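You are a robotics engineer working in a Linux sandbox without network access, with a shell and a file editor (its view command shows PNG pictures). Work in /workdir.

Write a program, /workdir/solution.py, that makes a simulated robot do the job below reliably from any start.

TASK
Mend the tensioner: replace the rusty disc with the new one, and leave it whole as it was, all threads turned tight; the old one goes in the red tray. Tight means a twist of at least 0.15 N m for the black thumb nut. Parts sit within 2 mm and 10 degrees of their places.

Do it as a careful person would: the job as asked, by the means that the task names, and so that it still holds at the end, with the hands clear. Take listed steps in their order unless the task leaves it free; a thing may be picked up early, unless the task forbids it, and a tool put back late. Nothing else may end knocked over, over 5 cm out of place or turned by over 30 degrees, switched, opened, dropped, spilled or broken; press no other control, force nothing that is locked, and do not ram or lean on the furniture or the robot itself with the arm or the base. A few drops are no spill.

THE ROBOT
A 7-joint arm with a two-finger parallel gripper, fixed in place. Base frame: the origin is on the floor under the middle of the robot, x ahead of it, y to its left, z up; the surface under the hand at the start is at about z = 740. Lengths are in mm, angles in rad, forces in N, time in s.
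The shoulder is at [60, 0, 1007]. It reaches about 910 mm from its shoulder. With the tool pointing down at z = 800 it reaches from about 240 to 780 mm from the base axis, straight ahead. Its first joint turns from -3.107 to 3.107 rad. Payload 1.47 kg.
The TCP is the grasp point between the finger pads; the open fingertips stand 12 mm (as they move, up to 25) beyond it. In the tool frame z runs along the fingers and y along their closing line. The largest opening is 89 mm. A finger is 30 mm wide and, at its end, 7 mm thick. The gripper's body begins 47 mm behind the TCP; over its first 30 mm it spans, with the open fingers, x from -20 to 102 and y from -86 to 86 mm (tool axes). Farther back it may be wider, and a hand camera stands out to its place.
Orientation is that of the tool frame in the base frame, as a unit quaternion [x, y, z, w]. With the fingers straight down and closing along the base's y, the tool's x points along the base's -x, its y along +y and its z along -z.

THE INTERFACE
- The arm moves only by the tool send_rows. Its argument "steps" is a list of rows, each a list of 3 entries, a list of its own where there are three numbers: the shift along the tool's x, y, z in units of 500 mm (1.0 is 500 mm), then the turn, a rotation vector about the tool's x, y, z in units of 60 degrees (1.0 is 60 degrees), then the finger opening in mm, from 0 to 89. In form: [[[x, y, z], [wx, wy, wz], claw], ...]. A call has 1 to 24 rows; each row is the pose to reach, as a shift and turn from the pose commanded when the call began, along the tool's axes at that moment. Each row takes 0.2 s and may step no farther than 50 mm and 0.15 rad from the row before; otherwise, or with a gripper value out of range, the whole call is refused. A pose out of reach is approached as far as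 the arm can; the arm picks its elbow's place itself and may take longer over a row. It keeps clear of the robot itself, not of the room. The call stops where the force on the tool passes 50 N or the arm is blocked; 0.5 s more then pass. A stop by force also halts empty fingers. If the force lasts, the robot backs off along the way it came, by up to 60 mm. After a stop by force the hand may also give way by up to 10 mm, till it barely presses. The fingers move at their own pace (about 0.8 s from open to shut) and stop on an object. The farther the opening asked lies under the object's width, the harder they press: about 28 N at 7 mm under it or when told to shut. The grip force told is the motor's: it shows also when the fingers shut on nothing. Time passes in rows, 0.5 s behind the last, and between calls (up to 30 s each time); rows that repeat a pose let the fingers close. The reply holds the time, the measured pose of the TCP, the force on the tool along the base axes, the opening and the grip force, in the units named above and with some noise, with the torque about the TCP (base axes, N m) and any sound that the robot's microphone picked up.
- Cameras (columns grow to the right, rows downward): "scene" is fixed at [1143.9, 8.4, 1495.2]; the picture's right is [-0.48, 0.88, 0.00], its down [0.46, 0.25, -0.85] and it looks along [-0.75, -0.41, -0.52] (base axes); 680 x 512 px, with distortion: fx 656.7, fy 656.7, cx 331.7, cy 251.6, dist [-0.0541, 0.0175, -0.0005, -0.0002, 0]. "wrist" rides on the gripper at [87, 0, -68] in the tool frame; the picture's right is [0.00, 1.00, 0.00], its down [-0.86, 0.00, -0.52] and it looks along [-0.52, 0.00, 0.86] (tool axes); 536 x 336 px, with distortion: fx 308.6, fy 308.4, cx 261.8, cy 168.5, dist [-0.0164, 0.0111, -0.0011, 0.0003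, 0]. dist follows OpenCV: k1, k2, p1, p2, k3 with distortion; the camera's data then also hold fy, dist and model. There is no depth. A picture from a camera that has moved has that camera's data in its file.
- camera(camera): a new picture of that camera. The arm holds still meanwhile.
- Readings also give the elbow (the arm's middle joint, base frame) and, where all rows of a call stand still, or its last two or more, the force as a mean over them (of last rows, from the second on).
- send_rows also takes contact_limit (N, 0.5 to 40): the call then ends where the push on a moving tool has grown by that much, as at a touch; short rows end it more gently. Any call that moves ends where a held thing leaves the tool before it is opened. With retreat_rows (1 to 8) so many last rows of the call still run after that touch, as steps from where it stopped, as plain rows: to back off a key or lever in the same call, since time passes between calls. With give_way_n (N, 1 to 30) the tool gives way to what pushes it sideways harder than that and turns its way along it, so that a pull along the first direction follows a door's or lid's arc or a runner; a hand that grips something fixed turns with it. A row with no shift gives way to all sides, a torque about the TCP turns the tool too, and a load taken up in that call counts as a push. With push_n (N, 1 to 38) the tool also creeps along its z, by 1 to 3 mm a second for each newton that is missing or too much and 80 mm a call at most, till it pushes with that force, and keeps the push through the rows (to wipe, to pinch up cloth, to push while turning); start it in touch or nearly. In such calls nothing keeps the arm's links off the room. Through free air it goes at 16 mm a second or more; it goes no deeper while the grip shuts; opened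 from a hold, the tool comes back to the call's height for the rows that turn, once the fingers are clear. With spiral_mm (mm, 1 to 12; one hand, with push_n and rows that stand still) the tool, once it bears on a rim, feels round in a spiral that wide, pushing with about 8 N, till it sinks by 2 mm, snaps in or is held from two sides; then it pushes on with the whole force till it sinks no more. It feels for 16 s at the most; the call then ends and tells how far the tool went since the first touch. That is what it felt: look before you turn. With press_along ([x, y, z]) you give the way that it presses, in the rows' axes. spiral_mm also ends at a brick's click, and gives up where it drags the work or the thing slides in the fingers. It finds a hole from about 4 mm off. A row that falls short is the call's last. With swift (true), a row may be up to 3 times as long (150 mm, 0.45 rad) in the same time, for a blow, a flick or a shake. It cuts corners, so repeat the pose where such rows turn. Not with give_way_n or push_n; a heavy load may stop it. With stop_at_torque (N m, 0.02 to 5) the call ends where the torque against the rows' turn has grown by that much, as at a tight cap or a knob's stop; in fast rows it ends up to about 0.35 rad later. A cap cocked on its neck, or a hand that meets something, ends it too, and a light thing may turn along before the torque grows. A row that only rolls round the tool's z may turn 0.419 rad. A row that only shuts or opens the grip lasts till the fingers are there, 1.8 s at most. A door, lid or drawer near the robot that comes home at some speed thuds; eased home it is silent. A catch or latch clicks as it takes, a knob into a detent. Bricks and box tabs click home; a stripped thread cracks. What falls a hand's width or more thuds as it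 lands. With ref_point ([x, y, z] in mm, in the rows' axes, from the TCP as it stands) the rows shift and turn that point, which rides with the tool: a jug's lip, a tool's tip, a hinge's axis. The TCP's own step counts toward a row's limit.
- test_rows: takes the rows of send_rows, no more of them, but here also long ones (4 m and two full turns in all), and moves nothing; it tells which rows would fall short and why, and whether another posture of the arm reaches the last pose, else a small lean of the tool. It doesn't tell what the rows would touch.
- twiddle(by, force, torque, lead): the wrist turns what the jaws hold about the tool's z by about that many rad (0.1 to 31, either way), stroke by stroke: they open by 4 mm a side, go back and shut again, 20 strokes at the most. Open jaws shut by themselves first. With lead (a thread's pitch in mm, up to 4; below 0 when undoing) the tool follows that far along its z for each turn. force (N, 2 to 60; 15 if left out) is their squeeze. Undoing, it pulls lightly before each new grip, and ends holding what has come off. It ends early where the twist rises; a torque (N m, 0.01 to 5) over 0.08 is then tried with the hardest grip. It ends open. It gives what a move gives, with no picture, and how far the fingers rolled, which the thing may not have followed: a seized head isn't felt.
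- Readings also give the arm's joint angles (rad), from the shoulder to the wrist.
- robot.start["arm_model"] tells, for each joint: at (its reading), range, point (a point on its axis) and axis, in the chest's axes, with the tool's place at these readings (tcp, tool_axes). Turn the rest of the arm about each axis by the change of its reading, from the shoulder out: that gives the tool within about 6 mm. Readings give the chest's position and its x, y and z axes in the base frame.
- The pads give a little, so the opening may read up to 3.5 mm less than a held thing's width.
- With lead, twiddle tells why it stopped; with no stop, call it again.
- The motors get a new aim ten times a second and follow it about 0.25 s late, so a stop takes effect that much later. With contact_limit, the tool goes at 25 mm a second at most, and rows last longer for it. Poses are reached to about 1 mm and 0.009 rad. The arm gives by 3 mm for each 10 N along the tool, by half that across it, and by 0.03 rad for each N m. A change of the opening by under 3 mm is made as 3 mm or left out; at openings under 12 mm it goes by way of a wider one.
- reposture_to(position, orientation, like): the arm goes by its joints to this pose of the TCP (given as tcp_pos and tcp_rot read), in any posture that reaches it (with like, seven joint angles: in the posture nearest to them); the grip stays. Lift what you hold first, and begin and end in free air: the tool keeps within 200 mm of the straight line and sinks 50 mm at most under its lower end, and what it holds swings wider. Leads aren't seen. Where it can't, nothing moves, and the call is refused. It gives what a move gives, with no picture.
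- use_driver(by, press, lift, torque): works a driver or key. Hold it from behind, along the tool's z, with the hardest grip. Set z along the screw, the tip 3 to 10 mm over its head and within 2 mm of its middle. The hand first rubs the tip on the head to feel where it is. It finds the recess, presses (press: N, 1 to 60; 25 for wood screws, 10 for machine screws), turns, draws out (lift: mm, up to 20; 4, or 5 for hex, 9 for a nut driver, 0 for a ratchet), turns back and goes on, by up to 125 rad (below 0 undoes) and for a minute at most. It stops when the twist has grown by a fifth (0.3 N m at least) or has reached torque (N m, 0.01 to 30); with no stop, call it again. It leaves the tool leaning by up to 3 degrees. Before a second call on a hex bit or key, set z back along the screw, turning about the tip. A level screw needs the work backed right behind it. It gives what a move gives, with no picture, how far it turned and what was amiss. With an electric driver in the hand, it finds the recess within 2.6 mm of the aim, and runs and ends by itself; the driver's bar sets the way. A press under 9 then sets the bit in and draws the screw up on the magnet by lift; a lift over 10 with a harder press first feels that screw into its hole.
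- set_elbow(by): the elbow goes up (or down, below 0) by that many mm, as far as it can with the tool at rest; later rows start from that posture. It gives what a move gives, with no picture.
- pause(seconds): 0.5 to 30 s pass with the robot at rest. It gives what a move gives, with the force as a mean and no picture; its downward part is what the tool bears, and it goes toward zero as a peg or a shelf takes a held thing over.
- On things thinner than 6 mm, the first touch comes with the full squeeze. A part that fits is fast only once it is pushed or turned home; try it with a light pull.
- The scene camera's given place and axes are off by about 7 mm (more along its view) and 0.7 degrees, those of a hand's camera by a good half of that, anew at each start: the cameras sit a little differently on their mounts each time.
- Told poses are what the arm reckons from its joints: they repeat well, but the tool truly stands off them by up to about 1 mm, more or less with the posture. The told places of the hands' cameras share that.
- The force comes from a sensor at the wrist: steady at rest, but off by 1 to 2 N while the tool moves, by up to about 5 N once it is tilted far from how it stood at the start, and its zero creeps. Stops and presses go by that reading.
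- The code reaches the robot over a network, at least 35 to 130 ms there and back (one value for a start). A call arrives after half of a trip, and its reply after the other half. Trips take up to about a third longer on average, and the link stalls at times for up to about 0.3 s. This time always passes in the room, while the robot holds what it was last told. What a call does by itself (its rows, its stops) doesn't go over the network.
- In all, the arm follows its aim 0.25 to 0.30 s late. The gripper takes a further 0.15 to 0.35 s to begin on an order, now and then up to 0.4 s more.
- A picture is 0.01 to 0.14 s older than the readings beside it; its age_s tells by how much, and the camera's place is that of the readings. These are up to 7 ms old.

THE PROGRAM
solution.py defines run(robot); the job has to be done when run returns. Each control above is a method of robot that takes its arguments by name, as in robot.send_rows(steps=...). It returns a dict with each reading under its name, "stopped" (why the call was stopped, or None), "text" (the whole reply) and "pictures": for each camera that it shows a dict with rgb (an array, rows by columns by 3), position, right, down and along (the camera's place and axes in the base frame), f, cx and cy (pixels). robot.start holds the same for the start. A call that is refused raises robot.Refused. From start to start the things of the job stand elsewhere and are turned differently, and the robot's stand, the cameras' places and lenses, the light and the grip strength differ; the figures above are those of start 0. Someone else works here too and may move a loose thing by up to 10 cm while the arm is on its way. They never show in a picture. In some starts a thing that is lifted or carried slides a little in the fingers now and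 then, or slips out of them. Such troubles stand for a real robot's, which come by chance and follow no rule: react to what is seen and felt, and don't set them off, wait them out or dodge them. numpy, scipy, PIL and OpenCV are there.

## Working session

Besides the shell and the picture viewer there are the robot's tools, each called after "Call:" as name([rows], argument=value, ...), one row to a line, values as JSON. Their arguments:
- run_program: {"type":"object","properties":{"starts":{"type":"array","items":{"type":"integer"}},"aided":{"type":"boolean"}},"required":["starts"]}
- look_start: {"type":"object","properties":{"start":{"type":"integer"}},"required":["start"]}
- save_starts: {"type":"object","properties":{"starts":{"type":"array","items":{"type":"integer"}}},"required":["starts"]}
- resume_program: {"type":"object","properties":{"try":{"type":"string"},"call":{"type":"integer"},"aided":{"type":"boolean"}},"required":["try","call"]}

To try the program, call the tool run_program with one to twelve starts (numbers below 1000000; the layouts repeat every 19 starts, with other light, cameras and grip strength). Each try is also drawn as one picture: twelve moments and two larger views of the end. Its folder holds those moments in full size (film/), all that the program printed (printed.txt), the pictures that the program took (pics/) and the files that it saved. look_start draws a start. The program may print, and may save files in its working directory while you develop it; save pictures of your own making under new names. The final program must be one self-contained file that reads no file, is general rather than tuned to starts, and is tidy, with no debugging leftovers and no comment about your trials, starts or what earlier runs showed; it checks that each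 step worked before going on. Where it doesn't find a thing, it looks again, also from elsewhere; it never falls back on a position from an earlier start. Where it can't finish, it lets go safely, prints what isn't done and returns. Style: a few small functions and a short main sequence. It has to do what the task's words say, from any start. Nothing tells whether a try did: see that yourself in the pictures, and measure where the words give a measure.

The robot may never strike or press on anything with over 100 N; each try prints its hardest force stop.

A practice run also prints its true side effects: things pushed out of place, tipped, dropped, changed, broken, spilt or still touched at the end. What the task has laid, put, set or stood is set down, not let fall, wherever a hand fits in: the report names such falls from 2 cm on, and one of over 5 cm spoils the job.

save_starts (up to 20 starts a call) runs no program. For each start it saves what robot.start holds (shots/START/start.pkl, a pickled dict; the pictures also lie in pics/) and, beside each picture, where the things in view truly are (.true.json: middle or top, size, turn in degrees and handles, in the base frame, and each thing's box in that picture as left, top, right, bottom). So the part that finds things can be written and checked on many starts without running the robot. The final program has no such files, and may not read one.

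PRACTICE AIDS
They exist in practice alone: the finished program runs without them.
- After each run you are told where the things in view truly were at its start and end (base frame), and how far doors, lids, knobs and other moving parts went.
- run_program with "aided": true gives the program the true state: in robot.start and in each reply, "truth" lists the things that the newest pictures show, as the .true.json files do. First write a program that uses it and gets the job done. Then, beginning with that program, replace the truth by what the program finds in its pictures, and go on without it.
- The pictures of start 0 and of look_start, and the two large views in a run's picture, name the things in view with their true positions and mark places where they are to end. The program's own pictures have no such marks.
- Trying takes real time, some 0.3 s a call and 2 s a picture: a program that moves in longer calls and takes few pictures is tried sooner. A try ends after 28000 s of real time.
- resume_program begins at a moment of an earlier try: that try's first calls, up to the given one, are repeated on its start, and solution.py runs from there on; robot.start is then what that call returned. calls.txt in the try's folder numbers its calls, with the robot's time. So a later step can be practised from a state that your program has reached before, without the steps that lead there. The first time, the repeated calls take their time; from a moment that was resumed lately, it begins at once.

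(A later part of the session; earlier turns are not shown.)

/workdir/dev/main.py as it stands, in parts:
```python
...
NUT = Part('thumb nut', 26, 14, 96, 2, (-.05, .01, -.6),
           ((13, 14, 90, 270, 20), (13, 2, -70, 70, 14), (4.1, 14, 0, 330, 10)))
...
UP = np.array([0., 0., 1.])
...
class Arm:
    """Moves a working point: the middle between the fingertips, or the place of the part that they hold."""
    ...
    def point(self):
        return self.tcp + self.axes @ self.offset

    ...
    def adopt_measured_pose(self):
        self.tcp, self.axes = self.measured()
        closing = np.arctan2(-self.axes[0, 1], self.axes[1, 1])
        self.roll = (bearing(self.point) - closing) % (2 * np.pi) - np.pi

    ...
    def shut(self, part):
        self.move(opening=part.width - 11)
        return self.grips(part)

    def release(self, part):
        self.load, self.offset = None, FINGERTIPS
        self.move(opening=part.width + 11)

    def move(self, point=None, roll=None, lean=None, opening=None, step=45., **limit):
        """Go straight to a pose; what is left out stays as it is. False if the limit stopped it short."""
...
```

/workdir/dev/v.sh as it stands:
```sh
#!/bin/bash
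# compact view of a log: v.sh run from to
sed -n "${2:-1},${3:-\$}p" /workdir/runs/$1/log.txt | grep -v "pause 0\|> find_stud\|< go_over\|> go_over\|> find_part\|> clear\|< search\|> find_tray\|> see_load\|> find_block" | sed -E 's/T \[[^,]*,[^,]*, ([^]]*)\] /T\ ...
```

```bash
cd /workdir/runs; for s in 20 21 22 23 24 27; do echo == $s; awk '/> tighten_nut/{f=1} f' 013_start$s/log.txt | grep "#" | grep -v " w 3[0-9]" | sed -E 's/.*#([0-9]+) (send_|pause) ([0-9]+) (stop_at=[.0-9]+)?.*F \[ *([^]]*)\] T \[[^,]*,[^,]*, ([^]]*)\] w ([.0-9]+) j \[ *[-.0-9]+ +([-.0-9]+) *\] (stopped)?.*/\2\3 \6 j\8 \9/; s/send_1 //; s/pause0/P/; s/ j[-.0-9]+ $//' | tr '\n' ' ' | sed 's/send_12/\n  S/g' | cut -c1-420 | head -16; echo; done
```

```text
== 20
0.02 
  S 0.02 -0.01 
  S 0.01 0.0 
  S 0.03 0.02 
  S -0.01 0.01 
  S 0.01 -0.01 
  S 0.02 -0.02 
  S 0.02 -0.02 
  S -0.09 j-0.2 stopped 0.0 0.13 0.19 0.2 0.24 P 0.09 P 0.09 P 0.06 0.26 P 0.14 P 0.1 P 0.07 0.33 P 0.19 P 0.09 P 0.02 0.27 P 0.13 P 0.08 P 0.05 0.18 0.25 P 0.15 P 0.11 P 0.07 0.25 P 0.13 P 0.15 P 0.06 0.23 P 0.16 P 0.06 P 0.08 0.24 P 0.15 P 0.12 P 0.08 0.24 P 0.06 P 0.13 P 0.08 0.19 0.23 P 0.08 P 0.02 P 0.04 0.25 P 0.09 P 0.14 P 0.09 0.16 0.09 
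  S -0.14 j-2.1 stopped 0.03 0.26 P 0.14 P 0.08 P 0.03 0.08 0.19 0.21 0.27 P -0.06 P 0.01 P -0.01 0.22 P 0.07 P 0.06 P 0.11 0.24 P 0.15 P 0.06 P 0.11 0.28 P 0.12 P 0.12 P 0.11 0.18 0.17 0.27 P 0.12 P 0.08 P -0.02 0.29 P 0.06 P 0.07 P 0.18 0.24 P 0.22 P 0.05 P 0.13 0.18 0.24 P 0.04 P -0.02 P 0.02 0.22 P 0.19 P 0.06 P 0.05 0.21 -0.08 
  S -0.29 j-2.1 stopped 0.0 0.21 0.27 P 0.11 P 0.12 P 0.11 0.24 P 0.16 P 0.05 P 0.08 0.18 0.27 P 0.2 P 0.09 P 0.05 0.22 P 0.11 P 0.11 P 0.06 0.25 P 0.15 P 0.08 P 0.09 0.28 P 0.06 P 0.06 P 0.15 0.21 0.19 0.15 0.19 0.25 P 0.05 P 0.1 P 0.04 0.27 P 0.09 P 0.2 P 0.18 0.18 0.2 0.24 P 0.18 P 0.16 P 0.16 0.03 
  S -0.19 j-2.1 stopped -0.06 0.23 P 0.14 P 0.12 P 0.07 0.24 P 0.15 P 0.17 P 0.05 0.29 P 0.2 P 0.12 P 0.13 0.17 0.22 P 0.11 P 0.08 P 0.09 0.18 0.23 P 0.13 P 0.07 P 0.09 0.28 P 0.2 P 0.13 P 0.12 0.26 P 0.1 P 0.09 P 0.18 0.2 0.26 P 0.25 P 0.12 P 0.17 0.23 P 0.13 P 0.13 P 0.06 0.27 P 0.24 P 0.12 P 0.14 0.27 P 0.18 P 0.08 P 0.14 0.23 P 0.17 P 0.07 P 0.05 0.21 0.13 0.02 
  S -0.19 j-2.1 stopped 0.02 0.27 P 0.17 P 0.08 P 0.08 0.25 P 0.15 P 0.14 P 0.1 0.19 0.26 P 0.14 P 0.11 P 0.15 0.18 0.22 P 0.07 P 0.08 P 0.1 0.22 P 0.14 P 0.02 P 0.1 0.22 P 0.16 P 0.12 P 0.07 0.3 P 0.26 P 0.13 P 0.14 0.24 P 0.07 P 0.03 P 0.03 0.2 0.24 P 0.08 P 0.02 P 0.11 0.21 0.32 P 0.05 P 0.17 P 0.11 0.24 P 0.17 P 0.09 P 0.03 0.17 0.1 -0.08 
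  S -0.12 j-2.1 stopped -0.03 0.23 P 0.18 P 0.16 P 0.05 0.27 P 0.18 P 0.06 P 0.07 0.2 0.28 P 0.15 P 0.19 P 0.11 0.16 0.19 0.27 P 0.14 P 0.01 P 0.01 0.24 P 0.07 P 0.09 P 0.16 0.24 P 0.09 P 0.1 P 0.14 0.27 P 0.2 P 0.02 P 0.02 0.19 0.12 0.25 P 0.11 P 0.0 P 0.12 0.16 0.25 P 0.17 P 0.17 P 0.15 0.18 0.19 -0.06 
  S -0.18 j-2.1 stopped -0.03 0.2 0.19 0.25 P 0.12 P 0.08 P 0.09 0.26 P 0.15 P 0.17 P 0.07 0.23 P 0.14 P 0.1 P 0.08 0.18 0.26 P 0.2 P 0.04 P 0.1 0.17 0.23 P 0.14 P 0.11 P 0.12 0.29 P 0.18 P 0.02 P 0.17 0.16 0.17 0.24 P 0.15 P 0.1 P 0.05 0.24 P 0.04 P 0.06 P 0.01 0.28 P 0.11 P 0.19 P 0.12 0.13 0.2 -0.04 
  S -0.15 j-2.1 stopped 0.01 0.22 P 0.1 P 0.07 P 0.06 0.25 P 0.17 P 0.13 P 0.13 0.22 P 0.16 P 0.13 P 0.09 0.24 P 0.14 P 0.21 P 0.16 0.29 P 0.16 P 0.17 P 0.14 0.23 P 0.22 P 0.13 P 0.06 0.24 P 0.13 P 0.13 P 0.04 0.23 P 0.23 P 0.15 P 0.11 0.2 0.24 P 0.26 P 0.06 P 0.19 0.2 0.19 0.26 P 0.18 P 0.16 P 0.11 0.22 P 0.14 P 0.18 P 0.06 0.25 P 0.12 P 0.09 P 0.08 0.27 P 0.09 P 0.19 P 0.05 0.17 0.02 

== 21
0.01 
  S 0.0 0.0 
  S -0.02 -0.02 
  S 0.01 -0.01 
  S 0.02 0.02 
  S 0.02 0.0 
  S 0.02 0.0 
  S 0.02 0.02 
  S -0.03 j-0.3 stopped 0.0 0.14 0.12 0.16 0.26 P 0.14 P 0.07 P 0.04 0.27 P 0.21 P 0.11 P 0.09 0.26 P 0.09 P 0.05 P 0.04 0.16 0.22 P 0.17 P 0.12 P 0.03 0.24 P 0.05 P 0.06 P 0.02 0.28 P 0.13 P 0.12 P 0.09 0.29 P 0.16 P 0.15 P 0.12 0.24 P 0.15 P 0.1 P 0.08 0.22 P 0.14 P 0.08 P 0.07 0.24 P 0.08 P 0.16 P 0.12 0.23 P 0.16 P 0.11 P 0.1 0.3 P 0.14 P 0.07 P 0.11 0.28 P 0.2 P 0.14 P 0.12 0.01 
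  S -0.18 j-2.1 stopped -0.02 0.23 P 0.1 P 0.09 P 0.05 0.18 0.26 P 0.14 P 0.14 P 0.07 0.18 0.2 0.21 0.17 0.19 0.18 0.19 0.31 P 0.03 P 0.08 P 0.13 0.23 P 0.14 P 0.12 P 0.02 0.22 P 0.1 P 0.11 P 0.0 0.24 P 0.11 P 0.11 P 0.08 0.21 0.27 P 0.18 P 0.11 P 0.1 0.29 P 0.16 P 0.06 P 0.08 -0.03 
  S -0.14 j-2.1 stopped -0.01 0.28 P 0.13 P 0.08 P 0.09 0.18 0.2 0.24 P 0.11 P 0.09 P 0.06 0.23 P 0.08 P 0.01 P 0.01 0.26 P 0.19 P 0.16 P 0.13 0.22 P 0.15 P 0.12 P 0.05 0.22 P 0.15 P 0.1 P 0.02 0.26 P 0.13 P 0.09 P 0.14 0.24 P 0.09 P 0.16 P 0.1 0.23 P 0.13 P 0.11 P 0.1 0.29 P 0.13 P 0.12 P 0.11 0.18 0.21 0.26 P 0.11 P 0.23 P 0.16 0.21 0.28 P 0.16 P 0.14 P 0.04 -0.06 
  S -0.14 j-2.1 stopped 0.02 0.33 P 0.13 P 0.1 P 0.1 0.15 0.18 0.24 P 0.12 P 0.12 P 0.09 0.24 P 0.1 P 0.14 P 0.05 0.23 P 0.06 P 0.09 P 0.13 0.35 P 0.18 P 0.13 P 0.1 0.17 0.23 P 0.07 P 0.06 P 0.06 0.21 0.18 0.25 P 0.17 P 0.11 P 0.06 0.22 P 0.24 P 0.14 P 0.13 0.22 P 0.12 P 0.06 P -0.02 0.27 P 0.17 P 0.11 P 0.1 0.2 0.27 P 0.15 P 0.16 P 0.13 -0.03 
  S -0.23 j-2.1 stopped 0.0 0.24 P 0.15 P 0.12 P 0.08 0.25 P 0.17 P 0.13 P 0.08 0.14 0.18 0.29 P 0.13 P -0.01 P 0.05 0.23 P 0.08 P 0.08 P 0.06 0.24 P 0.09 P 0.09 P 0.03 0.24 P 0.12 P 0.06 P 0.08 0.27 P 0.15 P 0.13 P 0.07 0.24 P 0.15 P 0.11 P 0.1 0.24 P 0.1 P 0.15 P 0.05 0.23 P 0.13 P 0.16 P 0.12 0.03 0.09 -0.01 0.06 0.07 0.02 
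  S -0.25 j-2.1 stopped 0.0 0.17 0.26 P 0.15 P 0.16 P 0.14 0.3 P 0.16 P 0.14 P 0.07 0.14 0.2 0.23 P 0.05 P 0.04 P 0.04 0.22 P 0.17 P 0.11 P 0.1 0.25 P 0.14 P 0.04 P 0.13 0.26 P 0.13 P 0.16 P 0.15 0.23 P 0.18 P 0.16 P 0.16 0.2 0.26 P 0.2 P 0.11 P 0.11 0.24 P 0.21 P 0.19 P 0.16 0.19 0.24 P 0.22 P 0.15 P 0.24 0.0 0.0 send_19 0.0 j0.3 stopped -0.01 

== 22
-0.01 
  S 0.01 -0.01 
  S 0.01 0.0 
  S 0.01 -0.02 
  S 0.0 -0.03 
  S 0.01 -0.04 
  S 0.01 -0.01 
  S 0.01 -0.02 
  S -0.04 j-0.3 stopped -0.03 0.08 0.09 0.15 0.2 0.21 0.17 0.21 0.26 P 0.09 P 0.1 P 0.08 0.18 0.21 0.15 0.21 0.23 P 0.12 P 0.12 P 0.05 0.18 0.12 0.16 0.16 -0.02 
  S -0.17 j-2.1 stopped -0.01 0.17 0.23 P 0.1 P 0.09 P 0.08 0.23 P 0.1 P 0.09 P 0.07 0.17 0.12 0.2 0.18 0.26 P 0.11 P 0.12 P 0.08 0.17 0.12 0.21 0.22 P 0.1 P 0.02 P 0.03 0.29 P 0.12 P 0.06 P 0.06 0.22 P 0.13 P 0.1 P 0.03 0.18 0.16 0.23 P 0.15 P 0.13 P 0.06 0.01 
  S -0.21 j-2.1 stopped -0.02 0.17 0.22 P 0.09 P 0.07 P 0.06 0.26 P 0.11 P 0.1 P 0.08 0.08 0.21 0.19 0.17 0.26 P 0.08 P 0.03 P 0.1 0.19 0.16 0.21 0.24 P 0.08 P 0.1 P 0.03 0.25 P 0.14 P 0.11 P 0.09 0.25 P 0.13 P 0.05 P 0.02 0.17 0.16 0.19 0.01 
  S -0.2 j-2.1 stopped 0.0 0.19 0.25 P 0.12 P 0.09 P 0.09 0.23 P 0.1 P 0.09 P 0.09 0.16 0.17 0.21 0.18 0.25 P 0.11 P 0.08 P 0.05 0.2 0.16 0.13 0.22 P 0.07 P 0.04 P 0.09 0.26 P 0.11 P 0.09 P 0.08 0.25 P 0.12 P 0.11 P 0.08 0.18 0.16 0.18 -0.05 
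  S -0.21 j-2.1 stopped -0.03 0.2 0.24 P 0.13 P 0.07 P 0.09 0.24 P 0.11 P 0.08 P 0.08 0.18 0.14 0.18 0.17 0.21 0.23 P 0.09 P 0.09 P 0.06 0.17 0.22 P 0.11 P 0.07 P 0.05 0.18 0.23 P 0.07 P 0.05 P 0.06 0.26 P 0.13 P 0.03 P 0.04 0.17 0.14 0.23 P 0.07 P 0.06 P 0.05 -0.01 
  S -0.16 j-2.1 stopped -0.04 0.2 0.21 0.27 P 0.1 P 0.09 P 0.08 0.18 0.19 0.21 0.19 0.25 P 0.12 P 0.09 P 0.05 0.2 0.15 0.22 P 0.12 P 0.07 P 0.06 0.16 0.23 P 0.14 P 0.07 P 0.08 0.25 P 0.13 P 0.12 P 0.07 0.18 0.16 0.18 -0.02 
  S -0.19 j-2.1 stopped 0.02 0.19 0.25 P 0.1 P 0.09 P 0.08 0.24 P 0.09 P 0.11 P 0.07 0.2 0.17 0.19 0.18 0.23 P 0.14 P 0.09 P 0.09 0.19 0.18 0.17 0.21 0.18 0.24 P 0.08 P 0.05 P 0.03 0.18 0.19 0.18 0.0 
  S -0.07 j-2.1 stopped -0.02 0.19 0.23 P 0.1 P 0.08 P 0.09 0.24 P 0.1 P 0.07 P 0.09 0.17 0.16 0.09 0.14 0.21 0.15 0.14 0.27 P 0.14 P 0.07 P 0.06 0.18 0.2 0.26 P 0.07 P 0.08 P 0.1 0.19 0.15 0.18 0.04 

== 23
-0.03 
  S 0.02 -0.01 
  S 0.01 -0.02 
  S 0.01 -0.01 
  S 0.0 -0.01 
  S 0.01 -0.02 
  S -0.03 -0.02 
  S -0.02 -0.03 
  S -0.04 j-0.4 stopped 0.0 0.12 0.14 0.17 0.25 P 0.12 P 0.09 P 0.07 0.2 0.15 0.16 0.19 0.21 0.14 0.21 0.12 0.16 0.23 P 0.11 P 0.12 P 0.03 0.19 0.25 P 0.12 P 0.07 P 0.1 0.15 0.05 
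  S -0.18 j-2.3 stopped 0.0 0.14 0.17 0.22 P 0.12 P 0.1 P 0.07 0.2 0.23 P 0.13 P 0.05 P 0.11 0.14 0.17 0.21 0.15 0.2 0.14 0.24 P 0.15 P 0.1 P 0.05 0.19 0.14 0.06 0.06 -0.02 -0.02 
  S -0.12 j-2.3 stopped -0.03 0.18 0.25 P 0.14 P 0.08 P 0.08 0.2 0.17 0.21 0.21 0.18 0.24 P 0.07 P 0.02 P -0.01 0.17 0.19 0.22 P 0.12 P -0.04 P 0.14 0.2 0.2 0.23 P 0.12 P 0.11 P 0.07 0.16 0.17 0.22 P 0.09 P 0.12 P 0.0 0.02 
  S -0.17 j-2.3 stopped -0.02 0.22 P 0.15 P 0.1 P 0.08 0.26 P 0.12 P 0.11 P 0.1 0.25 P 0.13 P 0.13 P 0.1 0.21 0.17 0.2 0.17 0.23 P 0.12 P 0.12 P 0.1 0.22 P 0.09 P 0.1 P 0.09 0.1 0.18 0.19 0.25 P 0.15 P 0.11 P 0.03 0.24 P 0.1 P 0.08 P 0.05 0.18 0.15 0.18 -0.03 
  S -0.18 j-2.3 stopped -0.02 0.19 0.27 P 0.11 P 0.07 P 0.06 0.15 0.17 0.17 0.2 0.22 P 0.13 P 0.07 P 0.09 0.24 P 0.13 P 0.11 P 0.09 0.24 P 0.11 P 0.03 P 0.05 0.15 0.17 0.03 0.21 0.22 P 0.12 P 0.13 P 0.06 0.2 0.08 0.22 P 0.1 P 0.08 P -0.02 -0.02 
  S -0.09 j-2.3 stopped -0.03 0.19 0.27 P 0.15 P 0.08 P 0.03 0.25 P 0.16 P 0.0 P 0.07 0.19 0.14 0.18 0.08 0.21 0.17 0.29 P 0.04 P 0.07 P 0.04 0.13 0.16 0.13 0.13 0.18 0.06 0.18 -0.03 
  S -0.14 j-2.3 stopped 0.01 0.13 0.19 0.12 0.18 0.07 0.18 0.17 0.21 0.23 P 0.14 P 0.13 P 0.1 0.03 0.2 0.13 0.22 P 0.1 P 0.06 P 0.03 0.18 0.19 0.08 0.09 0.06 
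  S -0.21 j-2. stopped -0.19 0.13 0.11 0.14 -0.02 send_3 -0.03 send_10 -0.01 

== 24
0.01 
  S -0.01 0.01 
  S 0.03 -0.01 
  S -0.02 0.01 
  S -0.01 0.0 
  S 0.03 0.0 
  S -0.02 0.02 
  S -0.02 0.02 
  S -0.03 j-0.3 stopped -0.05 0.13 0.1 0.19 0.2 0.19 0.24 P 0.09 P 0.09 P 0.04 0.32 P 0.13 P 0.1 P 0.08 0.31 P 0.18 P 0.11 P 0.04 0.21 0.19 0.18 0.21 0.25 P 0.05 P 0.11 P 0.03 0.24 P 0.16 P 0.06 P 0.01 0.18 0.25 P 0.11 P 0.17 P 0.1 0.23 P 0.08 P 0.01 P 0.02 0.0 
  S -0.23 j-2.2 stopped 0.0 0.18 0.28 P 0.16 P 0.08 P 0.1 0.25 P 0.15 P 0.13 P 0.11 0.13 0.17 0.26 P 0.11 P 0.04 P 0.06 0.23 P 0.11 P 0.1 P 0.11 0.27 P 0.19 P 0.03 P 0.05 0.22 P 0.01 P 0.11 P 0.1 0.15 0.18 0.25 P 0.2 P 0.17 P 0.08 0.24 P 0.25 P 0.11 P 0.08 0.22 P 0.13 P 0.08 P 0.11 0.19 0.27 P 0.14 P 0.07 P 0.16 0.26 P 0.17 P 0.07 P 0.06 0.01 
  S -0.26 j-2.2 stopped -0.03 0.2 0.23 P 0.09 P 0.1 P 0.1 0.27 P 0.17 P 0.14 P 0.08 0.16 0.21 0.24 P 0.1 P 0.12 P 0.05 0.28 P 0.1 P 0.09 P 0.12 0.28 P 0.07 P 0.08 P 0.1 0.21 0.19 0.26 P 0.12 P 0.07 P 0.09 0.23 P 0.16 P 0.08 P 0.06 0.22 P 0.11 P 0.09 P 0.15 0.23 P 0.13 P 0.1 P 0.11 0.2 0.26 P 0.07 P 0.02 P 0.06 0.25 P 0.14 P 0.08 P 0.08 0.04 
  S -0.19 j-2.2 stopped 0.01 0.22 P 0.07 P 0.1 P 0.11 0.26 P 0.1 P 0.11 P 0.07 0.19 0.16 0.19 0.16 0.22 P 0.13 P 0.14 P 0.04 0.31 P 0.16 P 0.16 P 0.08 0.21 0.18 0.21 0.18 0.25 P 0.15 P 0.06 P 0.05 0.21 0.2 0.2 0.27 P 0.12 P 0.01 P 0.14 0.01 
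  S -0.15 j-2.2 stopped -0.03 0.23 P 0.12 P 0.12 P 0.06 0.28 P 0.11 P 0.09 P 0.07 0.23 P 0.16 P 0.11 P 0.11 0.17 0.22 P 0.11 P 0.15 P 0.07 0.22 P 0.13 P 0.19 P 0.08 0.21 0.25 P 0.14 P 0.07 P 0.03 0.22 P 0.13 P 0.17 P 0.07 0.17 0.2 0.23 P 0.13 P 0.08 P 0.09 0.23 P 0.1 P 0.12 P 0.08 0.22 P 0.09 P 0.14 P 0.13 0.21 0.23 P 0.08 P 0.13 P 0.13 0.18 -0.04 
  S -0.14 j-2.2 stopped 0.0 0.21 0.27 P 0.13 P 0.09 P 0.08 0.29 P 0.1 P 0.07 P 0.05 0.15 0.26 P 0.08 P 0.08 P 0.06 0.23 P 0.1 P 0.12 P 0.06 0.23 P 0.17 P 0.15 P 0.05 0.21 0.26 P 0.15 P 0.04 P 0.11 0.17 0.21 0.22 P 0.1 P 0.13 P 0.04 0.24 P 0.15 P 0.06 P 0.13 0.3 P 0.08 P 0.07 P 0.14 0.18 0.22 P 0.13 P 0.07 P 0.07 0.21 0.09 
  S -0.24 j-2. stopped -0.02 0.22 P 0.14 P 0.06 P 0.1 0.28 P 0.12 P 0.11 P 0.09 0.22 P 0.13 P 0.11 P 0.1 0.21 0.2 0.22 P 0.1 P 0.07 P 0.17 0.24 P 0.17 P 0.08 P 0.09 0.27 P 0.19 P 0.06 P 0.05 0.22 P 0.01 P 0.05 P 0.05 0.2 0.22 P 0.08 P 0.03 P 0.03 0.25 P 0.13 P 0.13 P 0.15 0.24 P 0.21 P 0.11 P 0.2 0.2 0.22 P 0.11 P 0.04 P 0.07 0.21 0.22 P 0.13 P 0.1 P 0.14 0.03 
  S -0.24 j-2.2 stopped 0.0 0.22 P 0.16 P 0.12 P 0.07 0.26 P 0.15 P 0.1 P 0.09 0.28 P 0.16 P 0.11 P 0.11 0.21 0.2 0.23 P 0.19 P 0.05 P 0.07 0.21 0.28 P 0.13 P 0.11 P 0.01 0.21 0.18 0.21 0.13 0.11 0.06 0.11 0.13 0.18 -0.01 

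== 27
0.0 
  S 0.03 0.01 
  S 0.03 0.0 
  S 0.02 0.01 
  S 0.02 0.0 
  S 0.03 0.01 
  S 0.0 -0.01 
  S 0.02 0.02 
  S -0.04 j-0.3 stopped 0.01 0.11 0.19 0.19 0.17 0.26 P 0.11 P 0.11 P 0.07 0.24 P 0.19 P 0.1 P 0.09 0.21 0.27 P 0.11 P 0.07 P 0.15 0.3 P 0.15 P 0.08 P 0.07 0.16 0.17 0.21 0.23 P 0.12 P 0.08 P 0.05 0.26 P 0.14 P 0.11 P 0.09 0.21 0.17 0.23 P 0.13 P 0.11 P 0.06 -0.06 
  S -0.17 j-2.1 stopped 0.0 0.22 P 0.08 P 0.07 P 0.1 0.22 P 0.13 P 0.03 P 0.08 0.27 P 0.14 P 0.08 P 0.09 0.17 0.16 0.17 0.22 P 0.1 P 0.12 P 0.06 0.23 P 0.1 P 0.08 P 0.03 0.08 0.1 0.11 0.08 0.02 -0.01 0.04 0.11 0.15 0.07 
  S -0.16 j-2.2 stopped -0.02 0.22 P 0.09 P 0.08 P 0.05 0.2 0.21 0.22 P 0.11 P 0.09 P 0.09 0.31 P 0.13 P 0.12 P 0.06 0.23 P 0.14 P 0.11 P 0.01 0.15 0.26 P 0.14 P 0.0 P 0.04 0.22 P 0.13 P 0.17 P 0.09 0.22 P 0.01 P -0.01 P 0.01 0.27 P 0.16 P 0.14 P 0.07 0.26 P 0.07 P 0.12 P 0.04 0.22 P 0.0 P 0.04 P -0.01 0.25 P 0.1 P 0.03 P 0.12 0.25 P 0.1 P 0.14 P 0.15 0.23 P 0.1 P 0.14 P 0.12 0.29 P 0.15 P 0.13 P 0.12 0.1 
  S -0.1 j-2.2 stopped 0.03 0.21 0.23 P 0.1 P 0.09 P -0.01 0.25 P 0.12 P 0.14 P 0.1 0.2 0.28 P 0.11 P 0.01 P 0.06 0.26 P 0.08 P 0.16 P 0.06 0.15 0.26 P 0.16 P 0.11 P 0.06 0.27 P 0.19 P 0.17 P 0.03 0.2 0.29 P 0.1 P 0.06 P 0.04 0.25 P 0.11 P 0.12 P 0.12 0.18 0.29 P 0.1 P 0.09 P 0.14 0.22 P 0.2 P 0.1 P 0.13 0.3 P 0.19 P 0.08 P 0.09 0.24 P 0.12 P 0.04 P 0.06 0.03 
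  S -0.11 j-2.1 stopped 0.0 0.25 P 0.14 P 0.04 P 0.08 0.18 0.22 P 0.15 P 0.14 P 0.1 0.24 P 0.13 P 0.08 P 0.08 0.31 P 0.1 P 0.13 P 0.11 0.27 P 0.16 P 0.07 P 0.05 0.2 0.24 P 0.15 P 0.1 P 0.07 0.23 P 0.07 P 0.07 P -0.01 0.27 P 0.18 P 0.12 P 0.03 0.29 P 0.11 P 0.12 P 0.12 0.2 0.15 0.26 P 0.11 P 0.09 P 0.09 0.26 P 0.13 P 0.09 P 0.14 0.2 0.28 P 0.16 P 0.12 P 0.11 0.02 
  S -0.11 j-2.1 stopped 0.03 0.26 P 0.15 P 0.12 P 0.1 0.24 P 0.19 P 0.11 P 0.1 0.27 P 0.18 P 0.1 P 0.08 0.22 P 0.18 P 0.1 P 0.1 0.28 P 0.15 P 0.08 P 0.13 0.22 P 0.07 P 0.07 P 0.15 0.17 0.23 P 0.17 P 0.14 P 0.13 0.22 P 0.12 P 0.1 P 0.11 0.24 P 0.14 P 0.11 P 0.1 0.32 P 0.17 P 0.18 P 0.11 0.24 P 0.14 P 0.12 P 0.07 0.21 0.18 0.19 0.26 P 0.08 P 0.09 P 0.13 0.27 P 0.17 P 0.07 P 0.13 0.02 
  S -0.17 j-2.2 stopped 0.03 0.19 0.25 P 0.13 P 0.08 P 0.06 0.27 P 0.12 P 0.08 P 0.11 0.22 P 0.11 P 0.02 P 0.04 0.3 P 0.11 P 0.05 P 0.07 0.28 P 0.2 P 0.18 P 0.1 0.22 P 0.1 P 0.09 P 0.04 0.23 P 0.14 P 0.04 P 0.02 0.18 0.25 P 0.06 P 0.08 P 0.04 0.28 P 0.16 P 0.15 P 0.14 0.22 P 0.19 P 0.1 P 0.08 0.23 P 0.06 P 0.14 P -0.04 0.2 0.25 P 0.12 P 0.13 P 0.07 0.26 P 0.19 P 0.14 P 0.07 0.25 P 0.12 P 0.17 P 0.12 -0.01 
  S -0.19 j-2.1 stopped -0.02 0.27 P 0.14 P 0.09 P 0.08 0.17 0.2 0.26 P 0.13 P 0.14 P 0.12 0.21 0.19 0.11 0.08 0.14 0.09 0.16 0.2 0.14 0.12 0.19 0.22 P 0.11 P 0.12 P 0.1 0.15 -0.02 
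```

```bash
cd /workdir/runs; for s in 23 22 20; do awk '/> tighten_nut/{f=1} f' 013_start$s/log.txt | grep -A9 -m1 "stopped in" | cut -c1-200; done; python - <<'EOF'
import pickle,glob
f=sorted(glob.glob('/workdir/runs/013_start20/v*.pkl'))[-1]
r=pickle.load(open(f,'rb'))
for t in r['truth']: print(t)
EOF
for s in 20 21 22 23 24 27; do echo == $s; grep -c "!" 013_start$s/log.txt; ../dev/v.sh 013_start$s | grep "^ *[0-9.]* !\|slide_on\|start_thread" | cut -c1-70 | tr '\n' ';'; echo; done
```

```text
 478.5    #306 send_ 12 stop_at=0.1 p [ 221.  -504.1  857.3] F [-0.1 -1.1 -0.5] T [0.09, 0.01, -0.04] w 25.7 j [-0.4 -0.4] stopped in row 7: the torque grew by the amount asked; the c
 478.5    > regrip_nut 90 -1.50
 479.8      #307 send_ 1 p [ 220.9 -504.   857.3] F [-0.1 -0.1 -0.4] T [0.01, -0.03, -0.01] w 36.7 j [-0.4 -0.4] 
 480.6      #308 send_ 1 p [ 221.4 -505.1  856.3] F [ 0.1 -0.5 -0.8] T [0.07, 0.0, -0.01] w 36.7 j [-0.4 -0.4] 
 482.0      #309 send_ 4 p [ 221.1 -505.5  856.6] F [ 0.1 -0.1 -0.7] T [0.02, 0.02, -0.02] w 36.7 j [-0.2 -1.6] 
 483.4      #310 send_ 1 p [ 220.5 -502.8  856.3] F [-1.1  4.   1.1] T [0.14, 0.03, 0.0] w 25.7 j [-0.2 -1.6] 
 484.1    #311 send_ 1 p [ 220.5 -502.8  856.3] F [-2.8  6.5  2.5] T [0.17, 0.09, 0.12] w 25.7 j [-0.2 -1.5] 
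 484.9    #312 send_ 1 p [ 220.4 -502.9  856.3] F [-2.5  6.9  2.9] T [0.1, 0.07, 0.14] w 25.7 j [-0.3 -1.3] 
 485.7    #313 send_ 1 p [ 220.4 -502.9  856.3] F [-3.2  6.7  3.1] T [0.19, -0.02, 0.17] w 25.7 j [-0.3 -1.2] 
 486.4    #314 send_ 1 p [ 220.8 -502.9  856.3] F [-2.4  6.5  2.2] T [0.16, 0.01, 0.25] w 25.7 j [-0.3 -1.1] 
 488.4    #308 send_ 12 stop_at=0.1 p [655.6 317.8 857.7] F [-0.3  0.1 -0.6] T [0.0, -0.13, -0.04] w 25.6 j [ 0.2 -0.3] stopped in row 7: the torque grew by the amount asked; the c
 488.4    > regrip_nut 90 -1.50
 489.8      #309 send_ 1 p [654.5 317.6 857.7] F [-0.8 -0.2 -0.5] T [0.02, -0.14, -0.01] w 36.8 j [ 0.2 -0.3] 
 490.7      #310 send_ 1 p [655.4 317.8 856.7] F [-0.9 -0.2 -0.6] T [0.03, -0.17, -0.01] w 36.8 j [ 0.2 -0.3] 
 492.0      #311 send_ 3 p [655.  318.3 857. ] F [-1.1  0.2 -0.9] T [-0.05, -0.18, -0.01] w 36.8 j [ 0.4 -1.4] 
 493.2      #312 send_ 1 p [654.7 317.7 857.4] F [-1.5 -0.3 -0.2] T [-0.11, 0.05, -0.03] w 25.6 j [ 0.4 -1.4] 
 494.0    #313 send_ 1 p [654.8 317.7 857.4] F [-0.3  0.5 -0.5] T [0.02, -0.24, 0.08] w 25.6 j [ 0.3 -1.3] 
 494.9    #314 send_ 1 p [654.8 317.7 857.4] F [ 0.1  0.5 -0.4] T [0.01, -0.04, 0.09] w 25.6 j [ 0.3 -1.1] 
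 495.7    #315 send_ 1 p [654.9 317.7 857.4] F [-1.5 -0.7  0. ] T [0.03, -0.16, 0.15] w 25.6 j [ 0.3 -1. ] 
 496.5    #316 send_ 1 p [655.  317.9 857.4] F [-0.1  0.  -0.4] T [0.04, -0.08, 0.2] w 25.9 j [ 0.3 -0.9] 
 483.7    #307 send_ 12 stop_at=0.1 p [473.5 325.6 857.5] F [-1.2 -0.2  0.5] T [-0.01, 0.04, -0.09] w 25.9 j [ 0.2 -0.2] stopped in row 7: the torque grew by the amount asked; the c
 483.7    > regrip_nut 90 -1.50
 485.0      #308 send_ 1 p [473.5 325.6 857.5] F [ 0.  -0.2  0.3] T [0.02, 0.0, 0.0] w 36.8 j [ 0.2 -0.2] 
 485.9      #309 send_ 1 p [474.4 325.1 856.4] F [-0.1  0.1  0.3] T [-0.03, -0.02, 0.0] w 36.8 j [ 0.2 -0.2] 
 487.3      #310 send_ 4 p [474.  325.4 857.2] F [-0.1 -0.2  0.1] T [0.03, -0.02, 0.0] w 36.8 j [ 0.4 -1.4] 
 488.7      #311 send_ 1 p [473.9 325.4 857.2] F [-0.1 -0.2  0.2] T [0.02, 0.0, 0.0] w 25.9 j [ 0.4 -1.4] 
 489.5    #312 send_ 1 p [473.9 325.3 857.2] F [ 0.1 -0.9  0.3] T [0.04, -0.06, 0.13] w 25.9 j [ 0.4 -1.3] 
 490.4    #313 send_ 1 p [473.8 325.3 857.2] F [-0.5 -0.3  0.7] T [-0.07, 0.05, 0.19] w 25.9 j [ 0.4 -1.2] 
 491.2    #314 send_ 1 p [473.7 325.4 857.2] F [0.8 0.1 0.1] T [0.09, -0.08, 0.2] w 25.9 j [ 0.3 -1.1] 
 492.0    #315 send_ 1 p [473.7 325.4 857.2] F [-2.6  0.   1. ] T [0.0, 0.01, 0.24] w 25.9 j [ 0.3 -0.9] 
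{'name': 'green service block', 'centre': [473.0, 326.0, 791.0], 'size': [100.0, 80.0, 102.0], 'yaw': -64.0, 'tilt': 0, 'foot_top_z': [740.0, 842.0]}
{'name': 'disc', 'centre': [474.0, 326.0, 800.0], 'size': [28.0, 28.0, 4.0], 'yaw': 40.0, 'tilt': 0, 'foot_top_z': [798.0, 802.0]}
{'name': 'disc', 'centre': [473.0, 326.0, 804.0], 'size': [28.0, 28.0, 4.0], 'yaw': -64.0, 'tilt': 180, 'foot_top_z': [802.0, 806.0]}
{'name': 'brass pressure washer', 'centre': [473.0, 326.0, 810.0], 'size': [22.0, 22.0, 8.0], 'yaw': -64.0, 'tilt': 0, 'foot_top_z': [806.0, 814.0]}
{'name': 'cone spring', 'centre': [473.0, 326.0, 822.0], 'size': [19.0, 19.0, 16.0], 'yaw': -47.0, 'tilt': 0, 'foot_top_z': [814.0, 830.0]}
{'name': 'black thumb nut', 'centre': [474.0, 326.0, 872.0], 'size': [26.0, 26.0, 14.0], 'yaw': 167.0, 'tilt': 0, 'foot_top_z': [865.0, 879.0]}
{'name': 'rusty disc', 'centre': [575.0, 165.0, 746.0], 'size': [28.0, 28.0, 4.0], 'yaw': -84.0, 'tilt': 0, 'foot_top_z': [744.0, 748.0]}
{'name': 'red tray', 'top': [574.0, 166.0, 744.0], 'size': [116.0, 86.0], 'yaw': -114.0}
{'name': 'red tray', 'centre': [574.0, 166.0, 751.0], 'size': [130.0, 100.0, 22.0], 'yaw': -114.0, 'tilt': 0, 'foot_top_z': [740.0, 762.0]}
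{'name': 'peg board', 'centre': [631.0, 524.0, 752.0], 'size': [180.0, 120.0, 25.0], 'yaw': -93.0, 'tilt': 0, 'foot_top_z': [740.0, 765.0]}
{'name': 'tensioner leaflet', 'centre': [866.0, 333.0, 873.0], 'size': [420.0, 193.0, 265.0], 'yaw': -95.0, 'tilt': 0, 'foot_top_z': [740.0, 1005.0]}
== 20
0
 263.2 > slide_on new disc [0. 0. 0.]; 273.1 < slide_on True ; 301.5 > slide_on upper disc [0. 0. 0.]; 307.6 < slide_on True ; 332.6 > slide_on brass washer [0. 0. 0.]; 339.0 < slide_on True ; 364.1 > slide_on cone spring [0. 0. 0.]; 369.5 < slide_on True ; 394.9 > slide_on thumb nut [0. 0. 0.]; 398.2 > start_thread ; 406.6 < start_thread True ; 406.6 < slide_on True ;
== 21
0
 269.6 > slide_on new disc [0. 0. 0.]; 279.8 < slide_on True ; 309.3 > slide_on upper disc [0. 0. 0.]; 315.8 < slide_on True ; 341.7 > slide_on brass washer [0. 0. 0.]; 348.2 < slide_on True ; 374.3 > slide_on cone spring [0. 0. 0.]; 380.0 < slide_on True ; 405.7 > slide_on thumb nut [0. 0. 0.]; 408.9 > start_thread ; 417.6 < start_thread True ; 417.6 < slide_on True ;
== 22
1
 264.2 > slide_on new disc [0. 0. 0.]; 270.6 < slide_on True ; 299.0 > slide_on upper disc [0. 0. 0.]; 305.4 < slide_on True ; 330.4 > slide_on brass washer [0. 0. 0.]; 336.8 < slide_on True ; 365.5 > slide_on cone spring [0. 0. 0.]; 371.2 < slide_on True ; 395.9 > slide_on thumb nut [0. 0. 0.]; 398.9 > start_thread ; 407.7 < start_thread True ; 407.7 < slide_on True ; 937.1 ! tighten_nut Unfinished the thumb nut does not get tight;
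== 23
1
 255.7 > slide_on new disc [0. 0. 0.]; 261.9 < slide_on True ; 288.0 > slide_on upper disc [0. 0. 0.]; 294.0 < slide_on True ; 318.3 > slide_on brass washer [0. 0. 0.]; 324.5 < slide_on True ; 349.5 > slide_on cone spring [0. 0. 0.]; 354.9 < slide_on True ; 380.3 > slide_on thumb nut [0. 0. 0.]; 389.4 > start_thread ; 397.9 < start_thread True ; 397.9 < slide_on True ; 753.9 ! tighten_nut Unfinished the arm did not get where it was sent;
== 24
3
 260.6 > slide_on new disc [0. 0. 0.]; 266.8 < slide_on True ; 288.7 ! go_over_stud Missed the upper disc has slipped; 288.7 ! put_on Missed the upper disc has slipped; 311.9 > slide_on upper disc [0. 0. 0.]; 317.9 < slide_on True ; 341.6 > slide_on brass washer [0. 0. 0.]; 348.0 < slide_on True ; 372.5 > slide_on cone spring [0. 0. 0.]; 377.8 < slide_on True ; 403.5 > slide_on thumb nut [0. 0. 0.]; 406.4 > start_thread ; 414.7 < start_thread True ; 414.7 < slide_on True ;1101.6 ! tighten_nut Unfinished the thumb nut does not get tight;
== 27
1
 267.6 > slide_on new disc [0. 0. 0.]; 274.0 < slide_on True ; 299.8 > slide_on upper disc [0. 0. 0.]; 306.1 < slide_on True ; 332.9 > slide_on brass washer [0. 0. 0.]; 339.4 < slide_on True ; 364.4 > slide_on cone spring [0. 0. 0.]; 369.8 < slide_on True ; 406.9 > slide_on thumb nut [0. 0. 0.]; 416.7 > start_thread ; 425.5 < start_thread True ; 425.5 < slide_on True ;1167.4 ! tighten_nut Unfinished the thumb nut does not get tight;
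```

```bash
cd /workdir; cat > dev/x_tight.py <<'EOF'

LOG=open('log.txt','w')
def log(*a): print(*a,file=LOG,flush=True)
def run(robot):
    np.set_printoptions(precision=1,suppress=True)
    arm=Arm(robot); arm.opening=37.
    def yaws():
        t=robot.camera(camera='wrist')['truth']
        g=lambda n:[x for x in t if x['name'].startswith(n)]
        n,b=g('black'),g('green')
        return (n[0]['yaw'] if n else None, b[0]['yaw'] if b else None, b[0]['centre'][:2] if b else None)
    def st(tag): 
        r=arm.reading; log(tag,'roll %.2f'%arm.roll,'j7',r['joint angles'][6],'Tz',r['ft_torque'][2],'F',r['ft_force'],'ff',r['finger_force'],yaws())
    home=arm.point.copy()
    def regrip(roll):
        arm.release(NUT); arm.move(home); arm.move(roll=roll); arm.shut(NUT)
    def undo():
        regrip(-.5); st('regrip')
        for k in range(14): arm.move(roll=arm.roll-.06); st('undo')
    arm.shut(NUT); st('shut')
    for k in range(10): arm.move(roll=arm.roll+.12); st('step')
    undo()
    regrip(-1.5); st('regrip')
    arm.move(arm.point-3*UP); st('press')
    for k in range(10): arm.move(roll=arm.roll+.12); st('pstep')
    undo()
    regrip(-1.5); arm.release(NUT)
    r=robot.twiddle(by=6,torque=.22,lead=1); arm.reading=r; arm.adopt_measured_pose(); log(r['text']); st('twiddle')
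    undo()
    regrip(-1.5); st('regrip')
    arm.move(roll=arm.roll+1.2); st('sweep')
    undo()
    arm.release(NUT)
EOF
cat dev/main.py dev/x_tight.py > solution.py
```

```text
(no output)
```

Call:
resume_program(try="013_start22", call=311, aided=true)

```text
start 22: the program ran to its end; ended at 611 s after 196 calls; force stops 0; side effects: none; picture: runs/014_start22/film.png
truly, at the start (base frame, mm): green service block middle [655.0, 317.0, 791.0], turned -103.0 degrees; disc middle [677.0, 439.0, 760.0], turned 94.0 degrees; disc middle [655.0, 317.0, 804.0], turned -103.0 degrees; brass pressure washer middle [655.0, 317.0, 810.0], turned -103.0 degrees; cone spring middle [655.0, 317.0, 822.0], turned -103.0 degrees; black thumb nut middle [655.0, 317.0, 837.0], turned -103.0 degrees; rusty disc middle [655.0, 317.0, 800.0], turned -103.0 degrees; red tray top [648.0, 98.0, 744.0], turned -95.0 degrees; red tray middle [648.0, 98.0, 751.0], turned -95.0 degrees
truly, at the end (base frame, mm): green service block middle [655.0, 317.0, 791.0], turned -103.0 degrees; disc middle [655.0, 318.0, 800.0], turned 87.0 degrees; disc middle [655.0, 317.0, 804.0], turned -102.0 degrees; brass pressure washer middle [655.0, 317.0, 810.0], turned -102.0 degrees; cone spring middle [655.0, 318.0, 822.0], turned -103.0 degrees; black thumb nut middle [655.0, 317.0, 837.0], turned 126.0 degrees; rusty disc middle [649.0, 97.0, 746.0], turned -121.0 degrees; red tray top [648.0, 98.0, 744.0], turned -95.0 degrees; peg board middle [702.0, 501.0, 752.0], turned -86.0 degrees; red tray middle [648.0, 98.0, 751.0], turned -95.0 degrees; tensioner leaflet middle [910.0, 235.0, 873.0], turned -93.0 degrees
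```

```bash
cd /workdir/runs; cut -c1-330 014_start22/log.txt | sed -E 's/F \[[^,]*,[^,]*, ([^]]*)\]/Fz \1/; s/, \[6[0-9.]+, 3[0-9.]+\]//; s/\.0([,)])/\1/g' | awk '{printf "%s%s", $0, (NR%2? " | ":"\n")}'
```

```text
shut roll -1.50 j7 -1.363 Tz -0.04 Fz 0.4 ff 27.9 (107, -103) | step roll -1.38 j7 -1.251 Tz 0.07 Fz 0.1 ff 27.5 (101, -103)
step roll -1.26 j7 -1.143 Tz 0.09 Fz -0.6 ff 27.6 (94, -103) | step roll -1.14 j7 -1.03 Tz 0.15 Fz -0.4 ff 27.6 (87, -103)
step roll -1.02 j7 -0.922 Tz 0.23 Fz -0.6 ff 27.6 (81, -103) | step roll -0.90 j7 -0.806 Tz 0.16 Fz -0.2 ff 26.6 (77, -103)
step roll -0.78 j7 -0.696 Tz 0.21 Fz -0.3 ff 27.3 (77, -103) | step roll -0.66 j7 -0.583 Tz 0.22 Fz -0.5 ff 27.8 (76, -103)
step roll -0.54 j7 -0.475 Tz 0.24 Fz -0.4 ff 27.8 (74, -103) | step roll -0.42 j7 -0.36 Tz 0.16 Fz -0.5 ff 28.2 (74, -103)
step roll -0.30 j7 -0.25 Tz 0.2 Fz -0.4 ff 27.9 (73, -103) | regrip roll -0.50 j7 -0.428 Tz -0.05 Fz -0.4 ff 27.9 (73, -103)
undo roll -0.56 j7 -0.473 Tz -0.12 Fz -0.1 ff 27.2 (74, -103) | undo roll -0.62 j7 -0.527 Tz -0.14 Fz -0.2 ff 27.7 (74, -103)
undo roll -0.68 j7 -0.586 Tz -0.14 Fz 0.2 ff 27.8 (74, -103) | undo roll -0.74 j7 -0.642 Tz -0.19 Fz 0.7 ff 28.2 (76, -103)
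undo roll -0.80 j7 -0.698 Tz -0.18 Fz -0.4 ff 27.5 (79, -103) | undo roll -0.86 j7 -0.75 Tz -0.2 Fz -0.5 ff 27.5 (82, -103)
undo roll -0.92 j7 -0.81 Tz -0.13 Fz -0.3 ff 28.1 (85, -103) | undo roll -0.98 j7 -0.869 Tz -0.13 Fz -0.5 ff 27.8 (89, -103)
undo roll -1.04 j7 -0.922 Tz -0.13 Fz 0.3 ff 28.0 (92, -103) | undo roll -1.10 j7 -0.983 Tz -0.09 Fz -0.5 ff 27.7 (96, -103)
undo roll -1.16 j7 -1.035 Tz -0.09 Fz 0.3 ff 28.0 (99, -103) | undo roll -1.22 j7 -1.096 Tz -0.09 Fz -0.4 ff 27.9 (103, -103)
undo roll -1.28 j7 -1.147 Tz -0.08 Fz -0.5 ff 27.6 (106, -103) | undo roll -1.34 j7 -1.208 Tz -0.07 Fz 0.1 ff 27.8 (110, -103)
regrip roll -1.50 j7 -1.354 Tz -0.01 Fz -0.3 ff 27.7 (110, -103) | press roll -1.50 j7 -1.354 Tz 0.01 Fz 4.4 ff 27.4 (110, -103)
pstep roll -1.38 j7 -1.251 Tz 0.09 Fz 5.0 ff 27.5 (103, -103) | pstep roll -1.26 j7 -1.14 Tz 0.13 Fz 5.2 ff 27.9 (97, -103)
pstep roll -1.14 j7 -1.026 Tz 0.13 Fz 5.4 ff 28.1 (90, -103) | pstep roll -1.02 j7 -0.92 Tz 0.17 Fz 5.5 ff 28.2 (84, -103)
pstep roll -0.90 j7 -0.805 Tz 0.19 Fz 3.9 ff 27.5 (83, -103) | pstep roll -0.78 j7 -0.7 Tz 0.2 Fz 3.8 ff 27.4 (81, -103)
pstep roll -0.66 j7 -0.585 Tz 0.23 Fz 2.1 ff 28.1 (77, -103) | pstep roll -0.54 j7 -0.471 Tz 0.18 Fz 3.1 ff 28.0 (75, -103)
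pstep roll -0.42 j7 -0.354 Tz 0.14 Fz 3.2 ff 27.4 (75, -103) | pstep roll -0.30 j7 -0.244 Tz 0.15 Fz 2.6 ff 27.8 (74, -103)
regrip roll -0.50 j7 -0.426 Tz 0.06 Fz -0.5 ff 28.4 (74, -103) | undo roll -0.56 j7 -0.475 Tz -0.2 Fz -0.6 ff 27.8 (75, -103)
undo roll -0.62 j7 -0.531 Tz -0.17 Fz -0.6 ff 27.6 (75, -103) | undo roll -0.68 j7 -0.586 Tz -0.23 Fz -0.5 ff 28.0 (75, -103)
undo roll -0.74 j7 -0.642 Tz -0.24 Fz -0.5 ff 28.2 (76, -103) | undo roll -0.80 j7 -0.695 Tz -0.18 Fz -0.5 ff 27.8 (79, -103)
undo roll -0.86 j7 -0.756 Tz -0.14 Fz 0.5 ff 28.0 (83, -103) | undo roll -0.92 j7 -0.808 Tz -0.21 Fz -0.3 ff 27.7 (86, -103)
undo roll -0.98 j7 -0.867 Tz -0.11 Fz 0.0 ff 27.6 (90, -103) | undo roll -1.04 j7 -0.925 Tz -0.15 Fz -0.6 ff 28.3 (93, -103)
undo roll -1.10 j7 -0.981 Tz -0.15 Fz -0.6 ff 27.6 (96, -103) | undo roll -1.16 j7 -1.037 Tz -0.09 Fz -0.6 ff 27.8 (100, -103)
undo roll -1.22 j7 -1.093 Tz -0.06 Fz -0.6 ff 27.3 (103, -103) | undo roll -1.28 j7 -1.15 Tz -0.05 Fz -0.6 ff 28.0 (107, -103)
undo roll -1.34 j7 -1.21 Tz -0.06 Fz -0.3 ff 28.1 (110, -103) | time_s: 570.4
tcp_pos: [655.1, 317.9, 857.2] | tcp_rot: [0.712, 0.702, 0.001, 0.001]
ft_force: [-0.8, 0, -0.5] | mean force: [-0.81, -0.02, -0.46]
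ft_torque: [0, -0.15, -0.01] | gripper_width: 38.9
finger_force: 0.0 | joint angles: [0.321, 0.853, 0.286, 1.127, -0.232, 1.187, -0.956]
elbow: [295.9, 93.9, 1160.9] | chest position: [0.2, -0.2, 1006.9]
chest axes: [[1, 0, 0.0], [0, 1, 0.0], [0, 0, 1.0]] | fingers rolled: 0.175
strokes: 2 | stopped: the twist at the wrist rose to the torque asked for
twiddle roll -1.07 j7 -0.956 Tz -0.01 Fz -0.5 ff 0.0 (85, -103) | regrip roll -0.50 j7 -0.426 Tz -0.06 Fz -0.4 ff 28.0 (85, -103)
undo roll -0.56 j7 -0.483 Tz -0.16 Fz -0.4 ff 28.0 (88, -103) | undo roll -0.62 j7 -0.545 Tz -0.15 Fz -0.5 ff 28.2 (92, -103)
undo roll -0.68 j7 -0.597 Tz -0.12 Fz -0.4 ff 28.5 (95, -103) | undo roll -0.74 j7 -0.653 Tz -0.13 Fz -0.5 ff 28.3 (98, -103)
undo roll -0.80 j7 -0.707 Tz -0.09 Fz -0.4 ff 27.8 (102, -103) | undo roll -0.86 j7 -0.764 Tz -0.1 Fz 0.4 ff 27.2 (105, -103)
undo roll -0.92 j7 -0.824 Tz -0.09 Fz -0.2 ff 28.4 (109, -103) | undo roll -0.98 j7 -0.88 Tz -0.05 Fz -0.3 ff 27.5 (112, -103)
undo roll -1.04 j7 -0.935 Tz -0.06 Fz -0.3 ff 27.9 (115, -103) | undo roll -1.10 j7 -0.991 Tz -0.06 Fz -0.3 ff 28.1 (119, -103)
undo roll -1.16 j7 -1.047 Tz -0.05 Fz -0.4 ff 28.2 (122, -103) | undo roll -1.22 j7 -1.103 Tz -0.05 Fz -0.3 ff 27.7 (126, -103)
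undo roll -1.28 j7 -1.161 Tz -0.06 Fz -0.4 ff 27.8 (129, -103) | undo roll -1.34 j7 -1.218 Tz -0.04 Fz -0.1 ff 28.1 (133, -103)
regrip roll -1.50 j7 -1.37 Tz -0.02 Fz -0.3 ff 27.6 (133, -103) | sweep roll -0.30 j7 -0.253 Tz 0.18 Fz -0.5 ff 28.0 (78, -103)
regrip roll -0.50 j7 -0.431 Tz -0.07 Fz -0.5 ff 28.1 (78, -103) | undo roll -0.56 j7 -0.48 Tz -0.18 Fz -0.5 ff 28.0 (81, -103)
undo roll -0.62 j7 -0.543 Tz -0.14 Fz -0.3 ff 28.4 (85, -103) | undo roll -0.68 j7 -0.593 Tz -0.15 Fz -0.5 ff 27.9 (88, -103)
undo roll -0.74 j7 -0.656 Tz -0.16 Fz -0.4 ff 27.7 (92, -103) | undo roll -0.80 j7 -0.709 Tz -0.1 Fz -0.5 ff 28.0 (95, -103)
undo roll -0.86 j7 -0.764 Tz -0.14 Fz -0.5 ff 27.4 (98, -103) | undo roll -0.92 j7 -0.822 Tz -0.12 Fz 0.5 ff 28.3 (102, -103)
undo roll -0.98 j7 -0.88 Tz -0.08 Fz -0.5 ff 28.1 (105, -103) | undo roll -1.04 j7 -0.935 Tz -0.08 Fz -0.6 ff 27.7 (109, -103)
undo roll -1.10 j7 -0.99 Tz -0.05 Fz -0.4 ff 27.6 (112, -103) | undo roll -1.16 j7 -1.047 Tz -0.04 Fz -0.4 ff 28.2 (115, -103)
undo roll -1.22 j7 -1.101 Tz -0.05 Fz -0.4 ff 27.7 (119, -103) | undo roll -1.28 j7 -1.164 Tz -0.06 Fz -0.3 ff 28.1 (123, -103)
undo roll -1.34 j7 -1.215 Tz -0.05 Fz -0.2 ff 28.2 (126, -103) | 
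```

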